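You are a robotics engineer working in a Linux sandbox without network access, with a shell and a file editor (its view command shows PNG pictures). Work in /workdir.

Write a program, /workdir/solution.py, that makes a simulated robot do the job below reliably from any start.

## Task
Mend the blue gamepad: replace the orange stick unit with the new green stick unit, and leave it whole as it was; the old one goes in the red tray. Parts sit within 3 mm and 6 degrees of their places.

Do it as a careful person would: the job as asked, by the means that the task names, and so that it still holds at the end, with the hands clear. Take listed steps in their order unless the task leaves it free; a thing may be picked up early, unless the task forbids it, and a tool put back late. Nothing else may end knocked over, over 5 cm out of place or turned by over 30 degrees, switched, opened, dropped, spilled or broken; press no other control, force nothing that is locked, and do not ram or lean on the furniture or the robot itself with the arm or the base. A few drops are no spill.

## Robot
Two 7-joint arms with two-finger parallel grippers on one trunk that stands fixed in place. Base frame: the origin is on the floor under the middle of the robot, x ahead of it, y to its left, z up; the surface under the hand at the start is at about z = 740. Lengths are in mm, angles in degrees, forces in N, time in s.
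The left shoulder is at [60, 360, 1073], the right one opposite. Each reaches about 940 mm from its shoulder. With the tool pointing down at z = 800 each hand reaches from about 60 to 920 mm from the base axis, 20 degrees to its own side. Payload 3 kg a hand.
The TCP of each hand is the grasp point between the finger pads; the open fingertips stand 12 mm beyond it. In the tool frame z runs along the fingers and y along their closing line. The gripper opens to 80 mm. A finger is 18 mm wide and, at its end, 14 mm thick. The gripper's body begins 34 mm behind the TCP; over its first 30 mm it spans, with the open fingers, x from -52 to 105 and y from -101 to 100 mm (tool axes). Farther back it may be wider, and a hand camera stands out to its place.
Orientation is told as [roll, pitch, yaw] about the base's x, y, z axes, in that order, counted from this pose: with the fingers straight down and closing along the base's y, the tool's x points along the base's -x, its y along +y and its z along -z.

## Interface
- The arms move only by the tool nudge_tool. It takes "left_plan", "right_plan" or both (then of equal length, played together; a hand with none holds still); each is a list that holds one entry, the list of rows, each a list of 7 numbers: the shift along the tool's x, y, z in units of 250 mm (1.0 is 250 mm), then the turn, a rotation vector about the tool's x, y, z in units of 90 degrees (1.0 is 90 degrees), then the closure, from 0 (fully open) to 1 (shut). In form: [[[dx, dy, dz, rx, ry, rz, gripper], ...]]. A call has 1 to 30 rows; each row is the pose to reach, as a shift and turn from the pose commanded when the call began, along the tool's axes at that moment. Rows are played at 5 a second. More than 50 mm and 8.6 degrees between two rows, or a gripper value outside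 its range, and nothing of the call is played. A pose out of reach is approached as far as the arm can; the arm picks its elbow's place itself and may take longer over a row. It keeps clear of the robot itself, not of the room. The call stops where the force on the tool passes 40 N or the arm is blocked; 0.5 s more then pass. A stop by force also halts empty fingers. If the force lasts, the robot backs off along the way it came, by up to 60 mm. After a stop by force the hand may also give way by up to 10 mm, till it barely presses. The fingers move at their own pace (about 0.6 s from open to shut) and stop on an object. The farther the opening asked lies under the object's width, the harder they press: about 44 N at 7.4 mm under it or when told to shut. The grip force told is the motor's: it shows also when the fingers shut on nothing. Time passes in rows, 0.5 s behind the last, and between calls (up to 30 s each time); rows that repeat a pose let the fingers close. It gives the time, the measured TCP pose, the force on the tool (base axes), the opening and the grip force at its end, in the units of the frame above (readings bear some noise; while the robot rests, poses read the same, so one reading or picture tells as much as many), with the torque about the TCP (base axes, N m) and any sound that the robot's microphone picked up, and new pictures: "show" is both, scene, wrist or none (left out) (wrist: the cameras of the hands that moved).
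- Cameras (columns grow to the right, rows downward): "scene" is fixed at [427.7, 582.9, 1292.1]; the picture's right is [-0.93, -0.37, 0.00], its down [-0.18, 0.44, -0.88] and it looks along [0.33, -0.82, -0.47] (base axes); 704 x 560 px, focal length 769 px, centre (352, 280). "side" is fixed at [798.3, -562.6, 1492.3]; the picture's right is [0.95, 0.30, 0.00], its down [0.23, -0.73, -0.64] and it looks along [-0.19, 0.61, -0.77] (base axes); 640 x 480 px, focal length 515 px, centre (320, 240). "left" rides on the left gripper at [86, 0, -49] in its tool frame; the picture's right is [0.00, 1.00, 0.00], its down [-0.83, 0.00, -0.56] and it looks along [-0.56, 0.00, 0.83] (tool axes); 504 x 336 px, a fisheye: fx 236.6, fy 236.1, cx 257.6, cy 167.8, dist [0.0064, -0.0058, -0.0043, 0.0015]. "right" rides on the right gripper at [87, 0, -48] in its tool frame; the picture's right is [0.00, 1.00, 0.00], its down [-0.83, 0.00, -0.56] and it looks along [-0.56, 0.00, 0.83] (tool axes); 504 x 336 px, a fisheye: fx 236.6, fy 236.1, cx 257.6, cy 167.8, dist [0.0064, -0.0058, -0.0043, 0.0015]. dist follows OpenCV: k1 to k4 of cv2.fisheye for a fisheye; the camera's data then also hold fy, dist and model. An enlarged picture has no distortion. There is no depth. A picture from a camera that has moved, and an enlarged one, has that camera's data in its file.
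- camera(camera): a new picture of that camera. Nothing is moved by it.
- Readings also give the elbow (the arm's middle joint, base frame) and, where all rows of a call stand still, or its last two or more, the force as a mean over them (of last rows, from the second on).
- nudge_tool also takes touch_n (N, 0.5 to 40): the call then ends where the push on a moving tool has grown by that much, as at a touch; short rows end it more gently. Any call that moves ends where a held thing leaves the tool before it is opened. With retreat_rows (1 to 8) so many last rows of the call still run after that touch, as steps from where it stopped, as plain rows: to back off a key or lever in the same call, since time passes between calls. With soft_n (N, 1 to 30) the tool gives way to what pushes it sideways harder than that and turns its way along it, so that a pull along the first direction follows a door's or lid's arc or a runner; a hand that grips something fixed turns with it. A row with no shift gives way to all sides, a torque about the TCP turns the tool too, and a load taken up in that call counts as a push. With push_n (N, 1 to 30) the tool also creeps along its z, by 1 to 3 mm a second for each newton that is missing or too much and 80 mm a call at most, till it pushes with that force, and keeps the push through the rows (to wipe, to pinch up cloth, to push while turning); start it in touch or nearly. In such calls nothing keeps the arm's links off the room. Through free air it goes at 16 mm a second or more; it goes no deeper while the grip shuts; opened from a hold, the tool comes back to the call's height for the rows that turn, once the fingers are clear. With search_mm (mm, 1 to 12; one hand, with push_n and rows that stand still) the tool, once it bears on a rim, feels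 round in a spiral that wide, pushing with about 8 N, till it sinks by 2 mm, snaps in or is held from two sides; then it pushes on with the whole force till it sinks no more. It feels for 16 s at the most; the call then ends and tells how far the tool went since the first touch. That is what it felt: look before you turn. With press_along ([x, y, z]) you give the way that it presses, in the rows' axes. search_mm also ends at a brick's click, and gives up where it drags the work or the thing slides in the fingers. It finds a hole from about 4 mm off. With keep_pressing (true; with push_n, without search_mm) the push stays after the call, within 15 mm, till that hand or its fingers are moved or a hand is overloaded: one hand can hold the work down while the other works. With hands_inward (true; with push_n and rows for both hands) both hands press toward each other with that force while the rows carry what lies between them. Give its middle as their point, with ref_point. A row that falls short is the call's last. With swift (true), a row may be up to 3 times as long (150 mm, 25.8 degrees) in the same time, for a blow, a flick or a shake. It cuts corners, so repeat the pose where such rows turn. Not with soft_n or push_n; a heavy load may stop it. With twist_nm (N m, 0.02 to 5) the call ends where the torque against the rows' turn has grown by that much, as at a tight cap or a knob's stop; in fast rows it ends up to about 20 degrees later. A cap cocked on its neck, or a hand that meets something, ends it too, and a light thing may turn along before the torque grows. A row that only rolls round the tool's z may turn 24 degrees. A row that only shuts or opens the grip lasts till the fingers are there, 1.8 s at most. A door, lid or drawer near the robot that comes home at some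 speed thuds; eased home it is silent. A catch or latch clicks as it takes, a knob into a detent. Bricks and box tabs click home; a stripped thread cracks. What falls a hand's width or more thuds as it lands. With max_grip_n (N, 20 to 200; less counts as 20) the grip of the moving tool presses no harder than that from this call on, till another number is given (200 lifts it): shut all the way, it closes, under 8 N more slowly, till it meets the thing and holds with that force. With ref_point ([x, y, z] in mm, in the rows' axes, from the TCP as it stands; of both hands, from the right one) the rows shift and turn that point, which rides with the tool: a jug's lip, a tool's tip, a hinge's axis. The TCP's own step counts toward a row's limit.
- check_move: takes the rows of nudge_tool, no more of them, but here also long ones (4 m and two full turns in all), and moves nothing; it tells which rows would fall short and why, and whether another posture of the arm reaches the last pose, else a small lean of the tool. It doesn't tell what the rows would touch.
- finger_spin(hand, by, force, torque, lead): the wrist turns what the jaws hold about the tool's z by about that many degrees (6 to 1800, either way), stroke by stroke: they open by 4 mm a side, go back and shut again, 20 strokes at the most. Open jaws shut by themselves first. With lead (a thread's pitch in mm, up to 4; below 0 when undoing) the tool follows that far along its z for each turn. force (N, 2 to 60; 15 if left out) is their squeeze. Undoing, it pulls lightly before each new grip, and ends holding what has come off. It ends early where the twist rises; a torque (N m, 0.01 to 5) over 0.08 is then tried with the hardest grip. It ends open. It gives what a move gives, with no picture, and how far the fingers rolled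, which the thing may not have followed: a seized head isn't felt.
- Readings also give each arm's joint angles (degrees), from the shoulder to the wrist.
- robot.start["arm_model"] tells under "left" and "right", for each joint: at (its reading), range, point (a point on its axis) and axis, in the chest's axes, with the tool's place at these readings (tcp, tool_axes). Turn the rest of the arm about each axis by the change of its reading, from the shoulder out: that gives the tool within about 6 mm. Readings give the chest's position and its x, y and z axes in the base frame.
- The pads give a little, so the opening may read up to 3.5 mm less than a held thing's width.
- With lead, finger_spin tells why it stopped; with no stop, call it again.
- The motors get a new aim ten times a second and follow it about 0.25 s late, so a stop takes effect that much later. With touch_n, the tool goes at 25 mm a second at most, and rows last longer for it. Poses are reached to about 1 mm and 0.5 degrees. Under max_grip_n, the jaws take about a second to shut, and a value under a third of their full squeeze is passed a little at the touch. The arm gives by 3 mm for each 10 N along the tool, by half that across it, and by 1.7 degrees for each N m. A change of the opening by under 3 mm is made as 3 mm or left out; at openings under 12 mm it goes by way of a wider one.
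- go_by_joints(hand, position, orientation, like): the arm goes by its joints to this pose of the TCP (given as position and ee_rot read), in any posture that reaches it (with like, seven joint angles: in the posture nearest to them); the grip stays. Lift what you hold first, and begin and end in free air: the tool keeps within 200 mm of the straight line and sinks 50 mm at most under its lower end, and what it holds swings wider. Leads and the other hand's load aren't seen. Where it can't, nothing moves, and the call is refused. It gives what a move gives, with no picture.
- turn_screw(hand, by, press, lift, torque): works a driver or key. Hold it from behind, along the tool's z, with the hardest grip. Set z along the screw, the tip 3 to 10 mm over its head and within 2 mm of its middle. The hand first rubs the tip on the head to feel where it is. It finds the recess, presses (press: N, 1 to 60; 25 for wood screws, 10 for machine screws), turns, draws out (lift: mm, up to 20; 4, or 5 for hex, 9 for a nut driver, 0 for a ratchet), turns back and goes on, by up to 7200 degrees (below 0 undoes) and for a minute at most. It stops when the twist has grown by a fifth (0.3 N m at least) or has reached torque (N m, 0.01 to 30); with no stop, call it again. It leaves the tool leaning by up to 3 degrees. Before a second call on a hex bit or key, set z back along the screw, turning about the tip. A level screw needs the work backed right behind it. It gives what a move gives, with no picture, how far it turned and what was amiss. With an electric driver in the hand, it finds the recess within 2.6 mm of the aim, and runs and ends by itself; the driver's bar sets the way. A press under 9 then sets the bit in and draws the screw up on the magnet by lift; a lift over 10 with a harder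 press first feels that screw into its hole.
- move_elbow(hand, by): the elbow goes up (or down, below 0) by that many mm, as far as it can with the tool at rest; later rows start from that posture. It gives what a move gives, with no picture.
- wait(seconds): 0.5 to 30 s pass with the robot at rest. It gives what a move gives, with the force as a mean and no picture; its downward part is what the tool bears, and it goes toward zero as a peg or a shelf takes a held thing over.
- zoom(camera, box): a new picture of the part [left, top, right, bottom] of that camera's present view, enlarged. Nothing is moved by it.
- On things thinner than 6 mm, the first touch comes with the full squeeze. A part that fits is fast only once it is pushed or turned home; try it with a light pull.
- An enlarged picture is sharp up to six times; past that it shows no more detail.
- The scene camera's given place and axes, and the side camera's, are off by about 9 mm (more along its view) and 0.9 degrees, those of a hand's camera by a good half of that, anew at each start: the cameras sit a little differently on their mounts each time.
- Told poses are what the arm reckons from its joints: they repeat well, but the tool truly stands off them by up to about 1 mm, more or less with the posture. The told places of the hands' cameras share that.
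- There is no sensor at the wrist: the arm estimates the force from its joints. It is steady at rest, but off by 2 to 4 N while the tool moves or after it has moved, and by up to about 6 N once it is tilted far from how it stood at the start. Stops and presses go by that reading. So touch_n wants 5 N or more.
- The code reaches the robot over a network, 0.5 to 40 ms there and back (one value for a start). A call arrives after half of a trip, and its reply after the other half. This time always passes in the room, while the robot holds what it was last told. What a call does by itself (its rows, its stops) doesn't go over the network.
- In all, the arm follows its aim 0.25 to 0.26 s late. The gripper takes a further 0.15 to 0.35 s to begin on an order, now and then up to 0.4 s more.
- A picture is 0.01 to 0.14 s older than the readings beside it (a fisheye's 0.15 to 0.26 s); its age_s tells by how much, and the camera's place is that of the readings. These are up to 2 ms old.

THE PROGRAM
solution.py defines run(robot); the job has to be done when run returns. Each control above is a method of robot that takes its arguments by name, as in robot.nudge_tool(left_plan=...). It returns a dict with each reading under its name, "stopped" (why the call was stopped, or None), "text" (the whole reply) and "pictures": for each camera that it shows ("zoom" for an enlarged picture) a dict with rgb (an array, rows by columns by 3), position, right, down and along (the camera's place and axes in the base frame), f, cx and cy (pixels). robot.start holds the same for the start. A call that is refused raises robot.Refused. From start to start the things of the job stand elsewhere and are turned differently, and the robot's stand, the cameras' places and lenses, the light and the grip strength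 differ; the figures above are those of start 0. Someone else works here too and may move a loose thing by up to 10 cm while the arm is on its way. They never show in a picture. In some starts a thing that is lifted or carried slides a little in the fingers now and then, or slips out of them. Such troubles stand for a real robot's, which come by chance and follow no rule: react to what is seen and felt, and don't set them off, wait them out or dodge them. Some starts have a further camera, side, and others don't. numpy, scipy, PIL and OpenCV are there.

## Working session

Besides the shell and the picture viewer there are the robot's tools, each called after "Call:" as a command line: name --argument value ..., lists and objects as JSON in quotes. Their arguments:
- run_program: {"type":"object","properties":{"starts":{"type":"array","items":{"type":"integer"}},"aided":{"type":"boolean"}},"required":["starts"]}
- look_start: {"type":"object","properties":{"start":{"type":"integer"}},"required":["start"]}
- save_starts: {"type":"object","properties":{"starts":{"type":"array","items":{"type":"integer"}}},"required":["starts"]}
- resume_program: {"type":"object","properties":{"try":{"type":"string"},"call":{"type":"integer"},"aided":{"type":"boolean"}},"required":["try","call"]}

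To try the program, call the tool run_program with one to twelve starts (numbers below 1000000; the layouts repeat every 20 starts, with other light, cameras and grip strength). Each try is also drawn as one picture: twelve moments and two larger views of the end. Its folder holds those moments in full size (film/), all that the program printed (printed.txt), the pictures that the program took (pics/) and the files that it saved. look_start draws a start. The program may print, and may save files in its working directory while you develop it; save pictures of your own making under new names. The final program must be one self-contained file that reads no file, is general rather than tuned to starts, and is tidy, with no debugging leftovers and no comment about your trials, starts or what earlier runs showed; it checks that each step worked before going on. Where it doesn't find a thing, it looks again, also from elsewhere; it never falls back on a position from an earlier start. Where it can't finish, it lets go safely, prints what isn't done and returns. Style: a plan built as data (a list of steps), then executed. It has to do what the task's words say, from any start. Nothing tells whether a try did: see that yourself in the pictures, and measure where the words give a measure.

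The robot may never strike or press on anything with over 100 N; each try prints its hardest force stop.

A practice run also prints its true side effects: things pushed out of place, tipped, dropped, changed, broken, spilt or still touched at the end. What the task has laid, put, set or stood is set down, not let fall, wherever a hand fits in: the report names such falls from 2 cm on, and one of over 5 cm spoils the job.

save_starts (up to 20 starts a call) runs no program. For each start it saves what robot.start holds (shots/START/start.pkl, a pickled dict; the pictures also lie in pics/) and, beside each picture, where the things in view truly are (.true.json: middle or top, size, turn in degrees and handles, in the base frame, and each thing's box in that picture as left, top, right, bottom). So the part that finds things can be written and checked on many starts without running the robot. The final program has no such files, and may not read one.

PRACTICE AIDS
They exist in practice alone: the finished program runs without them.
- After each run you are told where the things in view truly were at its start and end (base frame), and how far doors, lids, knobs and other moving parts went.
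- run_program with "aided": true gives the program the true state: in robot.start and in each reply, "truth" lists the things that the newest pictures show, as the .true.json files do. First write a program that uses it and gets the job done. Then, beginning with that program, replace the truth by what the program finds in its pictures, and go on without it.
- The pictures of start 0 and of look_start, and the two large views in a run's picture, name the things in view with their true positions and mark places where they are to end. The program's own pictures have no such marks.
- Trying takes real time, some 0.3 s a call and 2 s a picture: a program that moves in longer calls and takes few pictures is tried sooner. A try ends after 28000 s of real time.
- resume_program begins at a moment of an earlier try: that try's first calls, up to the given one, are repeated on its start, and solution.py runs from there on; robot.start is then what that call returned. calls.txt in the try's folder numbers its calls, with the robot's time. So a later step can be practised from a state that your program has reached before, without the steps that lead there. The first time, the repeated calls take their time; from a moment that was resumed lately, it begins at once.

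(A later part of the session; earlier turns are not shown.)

View /workdir/start0/pics/000_scene.png

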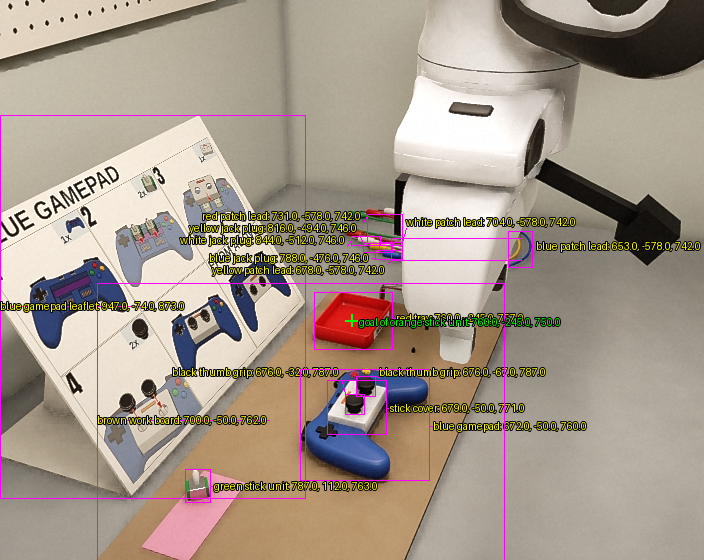

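```bash
cd /workdir && ls runs runs/011_start0 dev && cat dev/geo.py dev/f1.py dev/pm.py && cat shots/0/pics/000_right.true.json | head -c 3000
```

```text
dev:
G1.json
G2.json
G4.json
G6.json
ba0.py
cams.pkl
core.py
f1.py
g1.py
g2.py
g3.py
g4.py
g5.py
g6.py
geo.py
lib0.py
mont.py
o1.py
ortho.py
pm.py
t1.py
tail_hooks.py
vis.py

runs:
002_start0
003_start0
004_start0
005_start0
006_start0
007_start0
008_start0
009_start0
010_start0
010_start1
010_start10
010_start12
010_start15
010_start18
010_start2
010_start3
010_start7
010_start9
011_start0
011_start10
011_start12
011_start15
011_start18
011_start8

runs/011_start0:
calls.txt
film
film.png
log.txt
pics
printed.txt
solution.py
v001.pkl
v002.pkl
v003.pkl
v004.pkl
v005.pkl
v006.pkl
v007.pkl
v008.pkl
v009.pkl
v010.pkl
v011.pkl
v012.pkl
v013.pkl
v014.pkl
v015.pkl
v016.pkl
v017.pkl
v018.pkl
import sys; sys.path.insert(0,'/workdir/dev')
import glob
for _f in sorted(glob.glob('/workdir/src/p[1-4]_*.py')): exec(compile(open(_f).read(),_f,'exec'))
import pickle,json
from pm import mont
src=open('/workdir/dev/core.py').read()
exec(src[src.index('def draw'):])
np.set_printoptions(suppress=True,precision=2,linewidth=200)
class GO(Outline):
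    def __init__(s,view,body,others=()):
        s.src=[]; s._body=body; super().__init__(view,body,others)
    def rim(s,solid,pose):
        pixels=s.view.project(pose@solid.points)
        start=cv2.convexHull(pixels.astype(np.float32),returnPoints=False).ravel(); end=np.roll(start,-1)
        sides=pixels[end]-pixels[start]; lengths=np.maximum(np.linalg.norm(sides,axis=1),1e-6); marks=np.r_[0,np.cumsum(lengths)]
        count=int(np.clip(marks[-1]/max(2.0,0.8*s.scale),8,240)); at=(np.arange(count)+.5)*marks[-1]/count
        side=np.searchsorted(marks,at)-1; share=(at-marks[side])/lengths[side]
        off=0
        for q in s._body.solids:
            if q is solid: break
            off+=len(q.points)
        s.src.append(np.c_[start[side]+off,end[side]+off,share])
        return Outline.rim(s,solid,pose)
    def keep(s,chosen):
        if isinstance(s.src,list): s.src=np.concatenate(s.src)
        s.src=s.src[chosen]; Outline.keep(s,chosen)
    def repoint(s,solids):
        V=np.concatenate([q.points for q in solids]); i,j,t=s.src[:,0].astype(int),s.src[:,1].astype(int),s.src[:,2:]
        s.points=V[i]*(1-t)+V[j]*t
def geofit(cases,G,names,build,rounds=(1.6,1.2,.8,.6),sig=1.5):
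    """cases: list of dict(sights=[(view,body)],movers=[...],origins={}); body.kind -> build(G)[kind]"""
    G0=dict(G)
    for reach in rounds:
        S=build(G); dS=[build({**G,n:G[n]+.01}) for n in names]
        H=np.eye(len(names))/sig**2; g=np.array([(G[n]-G0[n])/sig**2 for n in names]); back=[]; allm=[]
        for c in cases:
            for v,b in c['sights']: b.solids=S[b.kind]
            O=[GO(v,b,c.get('others',())) for v,b in c['sights']]; O=[o for o in O if len(o.points)]
            for o in O: o.find_edges(reach)
            settle(O,c['movers'],c['origins'],reach/2)
            m=np.concatenate([o.misses() for o in O]); w=np.concatenate([o.weights for o in O]); allm.append(m[w>.3])
            tr=w/(1+(m/(reach/2))**2)**2/.4**2
            A=[];ties=[];strain=[]
            for mv in c['movers']:
                for ax in np.flatnonzero(mv.leeway):
                    p=mv.pose; mv.pose=p.nudged(np.eye(6)[ax]*.01); A.append((np.concatenate([o.misses() for o in O])-m)/.01); mv.pose=p
                    o_=c['origins'][mv]; ties.append(mv.leeway[ax]**-2); strain.append(np.r_[p.p-o_.p,turn_vector(p.R@o_.R.T)][ax])
            B=[]
            for d in dS:
                for o in O: o.repoint(d[o.body.kind])
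                B.append((np.concatenate([o.misses() for o in O])-m)/.01)
            for o in O: o.repoint(S[o.body.kind])
            A=np.array(A);B=np.array(B);ties=np.array(ties)
            Haa=(A*tr)@A.T+np.diag(ties); Hab=(A*tr)@B.T; ga=A@(tr*m)+ties*np.array(strain)
            K=np.linalg.solve(Haa,Hab); H+=(B*tr)@B.T-Hab.T@K; g+=B@(tr*m)-K.T@ga
            c['outlines']=O
        st=-np.linalg.solve(H,g)
        for n,s_ in zip(names,st): G[n]+=s_
        m=np.concatenate(allm); print('reach',reach,'mad',np.median(np.abs(m)).round(3),'inl',(np.abs(m)<.3).mean().round(3),'step',np.abs(st).max().round(2))
    sd=np.sqrt(np.diag(np.linalg.inv(H)))
    print(' '.join(f'{n}={G[n]:.2f}'+('?' if e>.2 else '') for n,e in zip(names,sd)))
    return G

def load(run,n,cams):
    d=pickle.load(open(f'/workdir/runs/{run}/v{n:03d}.pkl','rb')); tool=Pose(*d['tool'])
    if d['side'] not in cams: cams[d['side']]=Camera(d,tool); cams[d['side']].gains=d['gains']
    c=cams[d['side']]; c.gains=d['gains']
    v=View(d,c,tool,hand_shape(d['opening'])); v.d=d; v.n=n; return v
def loadm(run,n):
    cams={}; v=load(run,n,cams); v.camera.pose=Pose(*v.d['mount']); return v
def tags(run):
    out=[]
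    for l in open(f'/workdir/runs/{run}/log.txt'):
        w=l.split()
        if w and w[0]=='view': out.append((int(w[1]),w[2],' '.join(w[3:])))
    return out
def truthC(s):
    for f in glob.glob(f'/workdir/shots/{s%20}/pics/*.true.json'):
        for t in json.load(open(f))['things']:
            if t['name']=='brown work board': return np.array([t['centre'][0]-21,t['centre'][1],746])
def moved(solids,pose): return [Solid(pose@s.points,s.tint) for s in solids]
from geo import *
import time
ims=[]
for run,n,s in [(f'011_start{s}',1,s) for s in (0,10,12,15,18,8)]+[(f'010_start{s}','f80_raw',s) for s in (1,2,3,7,9)]:
    if n==1: v=load(run,1,{}); v.camera.balance(v.d); v=View(v.d,v.camera,v.tool,v.hand)
    else:
        d=pickle.load(open(f'/workdir/runs/{run}/{n}.pkl','rb')); tool=Pose(truthC(s)*[1,1,0]+[-40,-120,980],DOWNWARD); c=Camera(d,tool); c.balance(d); v=View(d,c,tool,hand_shape(80))
    C=truthC(s); t=time.time()
    f=lambda P:[(*(p.pose.p-C)[:2].round().astype(int).tolist(),int(p.pose.yaw),*p.size.round().astype(int).tolist()) for p in P]
    B=patches(v,'board',746,(400,800),3); board=min(B,key=lambda p:abs(p.size[0]-260)); on=lambda P,m=0:[p for p in P if board.reaches(p.pose.p,m)]
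    print(s,'board',f(B),'pad',f(on(patches(v,'blue',765,(120,220),5))),'tray',f(on(patches(v,'red',765,(70,150),3))),'green',f(on(patches(v,'green',753,(3,45),5),30)),'pegs',f(on(patches(v,'black',749,(2,16)),-25)),
      bare_spot(v,board,C+[-72,-130,0],48,40)[:2]-C[:2],bare_spot(v,board,C+[-85,0,0],25,20)[:2]-C[:2])
    im=np.clip(v.rgb,0,255).astype(np.uint8)
    for k,c in dict(board=(255,200,120),blue=(0,0,255),red=(255,0,0),green=(0,255,0),orange=(255,120,0),black=(255,0,255)).items(): im[coloured(v,k)]=c
    ims.append(im)
mont(ims[:9],3,(600,400))
import sys,pickle,numpy as np
from PIL import Image, ImageDraw
def mont(items,cols=4,cell=(504,504),out='/workdir/pics/t.png'):
    rows=(len(items)+cols-1)//cols
    im=Image.new('RGB',(cell[0]*cols,cell[1]*rows))
    for i,it in enumerate(items):
        name=''
        if isinstance(it,tuple): name,it=it
        if isinstance(it,str):
            name=name or it.replace('runs/','').replace('pics/','')
            try: it=pickle.load(open(it,'rb'))['rgb'] if it.endswith('.pkl') else np.array(Image.open(it).convert('RGB'))
            except Exception: continue
        a=Image.fromarray(np.asarray(it)); s=min(cell[0]/a.width,cell[1]/a.height); a=a.resize((int(a.width*s),int(a.height*s)),Image.LANCZOS)
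        ImageDraw.Draw(a).text((3,3),name,fill=(255,255,0))
        im.paste(a,((i%cols)*cell[0],(i//cols)*cell[1]))
    im.save(out)
if __name__=='__main__':
    c=sys.argv[2].split('x'); mont(sys.argv[3:],int(sys.argv[1]),(int(c[0]),int(c[-1])))
{"time_s": 0.0, "things": [{"name": "green stick unit", "centre": [787.0, 112.0, 763.0], "size": [22.0, 18.0, 31.0], "yaw": 38.0, "tilt": 0, "foot_top_z": [748.0, 779.0], "box": [430, 158, 441, 172]}, {"name": "black thumb grip", "centre": [676.0, -32.0, 787.0], "size": [21.0, 21.0, 16.0], "yaw": -90.0, "tilt": 0, "foot_top_z": [778.0, 795.0], "box": [399, 112, 414, 127]}, {"name": "black thumb grip", "centre": [676.0, -67.0, 787.0], "size": [21.0, 21.0, 16.0], "yaw": -90.0, "tilt": 0, "foot_top_z": [778.0, 795.0], "box": [382, 111, 397, 126]}, {"name": "stick cover", "centre": [679.0, -50.0, 771.0], "size": [70.0, 44.0, 19.0], "yaw": -90.0, "tilt": 0, "foot_top_z": [761.0, 780.0], "box": [370, 99, 416, 132]}, {"name": "mend tray", "top": [760.0, -245.0, 750.0], "size": [94.0, 74.0], "yaw": -90.0}, {"name": "red tray", "centre": [760.0, -245.0, 757.0], "size": [100.0, 80.0, 22.0], "yaw": -90.0, "tilt": 0, "foot_top_z": [746.0, 768.0], "box": [241, 129, 304, 176]}, {"name": "blue gamepad", "centre": [672.0, -50.0, 760.0], "size": [162.0, 107.0, 29.0], "yaw": -90.0, "tilt": 0, "foot_top_z": [746.0, 775.0], "box": [342, 69, 439, 142]}, {"name": "brown work board", "centre": [700.0, -50.0, 762.0], "size": [560.0, 260.0, 43.0], "yaw": -90.0, "tilt": 0, "foot_top_z": [740.0, 783.0], "box": [209, 33, 502, 182]}, {"name": "blue jack plug", "centre": [788.0, -476.0, 746.0], "size": [12.0, 12.0, 50.0], "yaw": -90.0, "tilt": 90, "foot_top_z": [740.0, 752.0], "box": [144, 153, 154, 175]}, {"name": "yellow jack plug", "centre": [816.0, -494.0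, 746.0], "size": [12.0, 12.0, 50.0], "yaw": -90.0, "tilt": 90, "foot_top_z": [740.0, 752.0], "box": [140, 165, 150, 186]}, {"name": "blue gamepad leaflet", "centre": [947.0, -74.0, 873.0], "size": [420.0, 193.0, 265.0], "yaw": -90.0, "tilt": 0, "foot_top_z": [740.0, 1005.0], "box": [248, 182, 466, 342]}, {"name": "blue patch lead", "centre": [653.0, -578.0, 742.0], "corners": [[612.0, -501.0, 742.0], [608.0, -652.0, 742.0], [765.0, -680.0, 746.0], [765.0, -476.0, 746.0]], "top_z": 746.0, "box": [49, 48, 156, 157]}, {"name": "yellow patch lead", "centre": [678.0, -578.0, 742.0], "corners": [[618.0, -521.0, 742.0], [617.0, -636.0, 742.0], [793.0, -662.0, 746.0], [793.0, -494.0, 746.0]], "top_z": 746.0, "box": [56, 60, 150, 167]}, {"name": "white patch lead", "centre": [704.0, -578.0, 742.0], "corners": [[629.0, -533.0, 742.0], [634.0, -625.0, 742.0], [821.0, -644.0, 746.0], [821.0, -512.0, 746.0]], "top_z": 746.0, "box": [63, 72, 145, 179]}, {"name": "white jack plug", "centre": [844.0, -512.0, 746.0], "size": [12.0, 12.0, 50.0], "yaw": -90.0, "tilt": 90, "foot_top_z": [740.0, 752.0], "box": [137, 177, 146, 195]}, {"name": "red patch lead", "centre": [731.0, -578.0, 742.0], "corners": [[643.0, -547.0, 742.0], [643.0, -609.0, 742.0], [850.0, -626.0, 746.0], [850.0, -530.0, 746.0]], "top_z": 746.0, "box": [70, 82, 140, 189]}]}
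```

```bash
cd /workdir && ls runs/009_start0 runs/009_start0/pics | tr '\n' ' ' && tail -c 1500 runs/009_start0/printed.txt; cat dev/core.py | sed -n '/def draw/,$p'
```

```text
runs/009_start0: a_right.pkl a_right.png b_right.pkl b_right.png c10_side.pkl c10_side.png c14_side.pkl c14_side.png c1_side.pkl c1_side.png c2_side.pkl c2_side.png c30_side.pkl c30_side.png c3_side.pkl c3_side.png c4_side.pkl c4_side.png c5_side.pkl c5_side.png c6_side.pkl c6_side.png c8_side.pkl c8_side.png c_left.pkl c_left.png calls.txt d_right.pkl d_right.png d_side.pkl d_side.png e_left.pkl e_left.png e_right.pkl e_right.png film film.png pics printed.txt solution.py  runs/009_start0/pics: 088_zoom.json 088_zoom.png 091_right.json 091_right.png 092_zoom.json 092_zoom.png 099_right.json 099_right.png 100_zoom.json 100_zoom.png 101_left.json 101_left.png 102_zoom.json 102_zoom.png 104_right.json 104_right.png 105_zoom.json 105_zoom.png 106_side.json 106_side.png 107_zoom.json 107_zoom.png 110_right.json 110_right.png 111_zoom.json 111_zoom.png 112_left.json 112_left.png 113_zoom.json 113_zoom.png 116_side.json 116_side.png 117_zoom.json 117_zoom.png 120_side.json 120_side.png 121_zoom.json 121_zoom.png 123_side.json 123_side.png 124_zoom.json 124_zoom.png 126_side.json 126_side.png 127_zoom.json 127_zoom.png 129_side.json 129_side.png 130_zoom.json 130_zoom.png 133_side.json 133_side.png 134_zoom.json 134_zoom.png 136_side.json 136_side.png 137_zoom.json 137_zoom.png 139_side.json 139_side.png 140_zoom.json 140_zoom.png 142_side.json 142_side.png 143_zoom.json 143_zoom.png 146_side.json 146_side.png 147_zoom.json 147_zoom.png -35.  787. ] at [675.8 -34.9 787. ] [0.2, -14.9, 89.9] F [-2.7, -1.7, 1.0] open 4.7 44.1 stopped None t 89.4
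      ["right joints allow a turn about the tool's z of: [210.0, -170.0]"]
    left [663.4, 3.2, 785.4] [-1.3, -2.2, 24.9]
   T orange stick unit [676.0, -33.0, 774.0] -91.0 1 [758.0, 789.0]
   T blue gamepad [671.0, -50.0, 760.0] -91.0 0 [746.0, 775.0]
right -> [675.5 -35.  789. ] at [675.5 -34.8 788.2] [0.2, -15.0, 89.9] F [-2.6, -1.3, 0.5] open 4.7 44.4 stopped None t 90.8
      ["right joints allow a turn about the tool's z of: [210.0, -170.0]"]
    left [663.4, 3.2, 785.4] [-1.2, -2.1, 24.8]
   T orange stick unit [675.0, -33.0, 775.0] -91.0 1 [759.0, 791.0]
   T blue gamepad [671.0, -50.0, 760.0] -91.0 0 [746.0, 775.0]
right -> [675.5 -35.  793. ] at [675.7 -35.3 792.5] [0.2, -14.9, 89.9] F [-1.7, -1.6, 0.2] open 4.7 44.4 stopped None t 92.3
      ["right joints allow a turn about the tool's z of: [210.0, -170.0]"]
    left [663.4, 3.2, 785.4] [-1.3, -2.2, 24.6]
   T orange stick unit [676.0, -33.0, 779.0] -91.0 0 [764.0, 795.0]
   T blue gamepad [671.0, -50.0, 760.0] -91.0 0 [746.0, 775.0]
right -> [675.5 -35.  809. ] at [676.1 -35.1 809. ] [0.2, -15.0, 89.9] F [-0.1, -1.8, 1.1] open 4.7 44.2 stopped None t 95.1
      ["right joints allow a turn about the tool's z of: [210.0, -170.0]"]
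    left [663.4, 3.2, 785.4] [-1.3, -2.1, 24.7]
   T orange stick unit [676.0, -33.0, 796.0] -91.0 0 [780.0, 811.0]
   T blue gamepad [671.0, -50.0, 760.0] -91.0 0 [746.0, 775.0]
def draw(view,outlines,k=2,crop=None,gain=1.0):
    im=cv2.resize(np.clip(view.rgb*gain,0,255).astype(np.uint8),None,fx=k,fy=k,interpolation=cv2.INTER_CUBIC)
    allp=[]
    for o in outlines:
        if o.view is not view or not len(o.points): continue
        px=view.project(o.body.placed(view)@o.points); m=o.misses(); allp.append(px)
        for p,mm,w in zip(px,m,o.weights):
            c=(0,255,0) if abs(mm)<.45 and w>.1 else (255,0,255) if w>.1 else (255,255,0)
            q=((p+.5)*k-.5)*16
            cv2.circle(im,(int(q[0]),int(q[1])),14,c,-1,cv2.LINE_AA,4)
    if crop and allp:
        p=np.concatenate(allp); lo=np.maximum((p.min(0)-crop)*k,0).astype(int); hi=((p.max(0)+crop)*k).astype(int)
        im=im[lo[1]:hi[1],lo[0]:hi[0]]
    return im
```

```bash
cd /workdir && python3 dev/pm.py 2 600x600 runs/009_start0/a_right.png runs/009_start0/b_right.png runs/009_start0/d_right.png runs/009_start0/e_right.png
```

```text
(no output)
```

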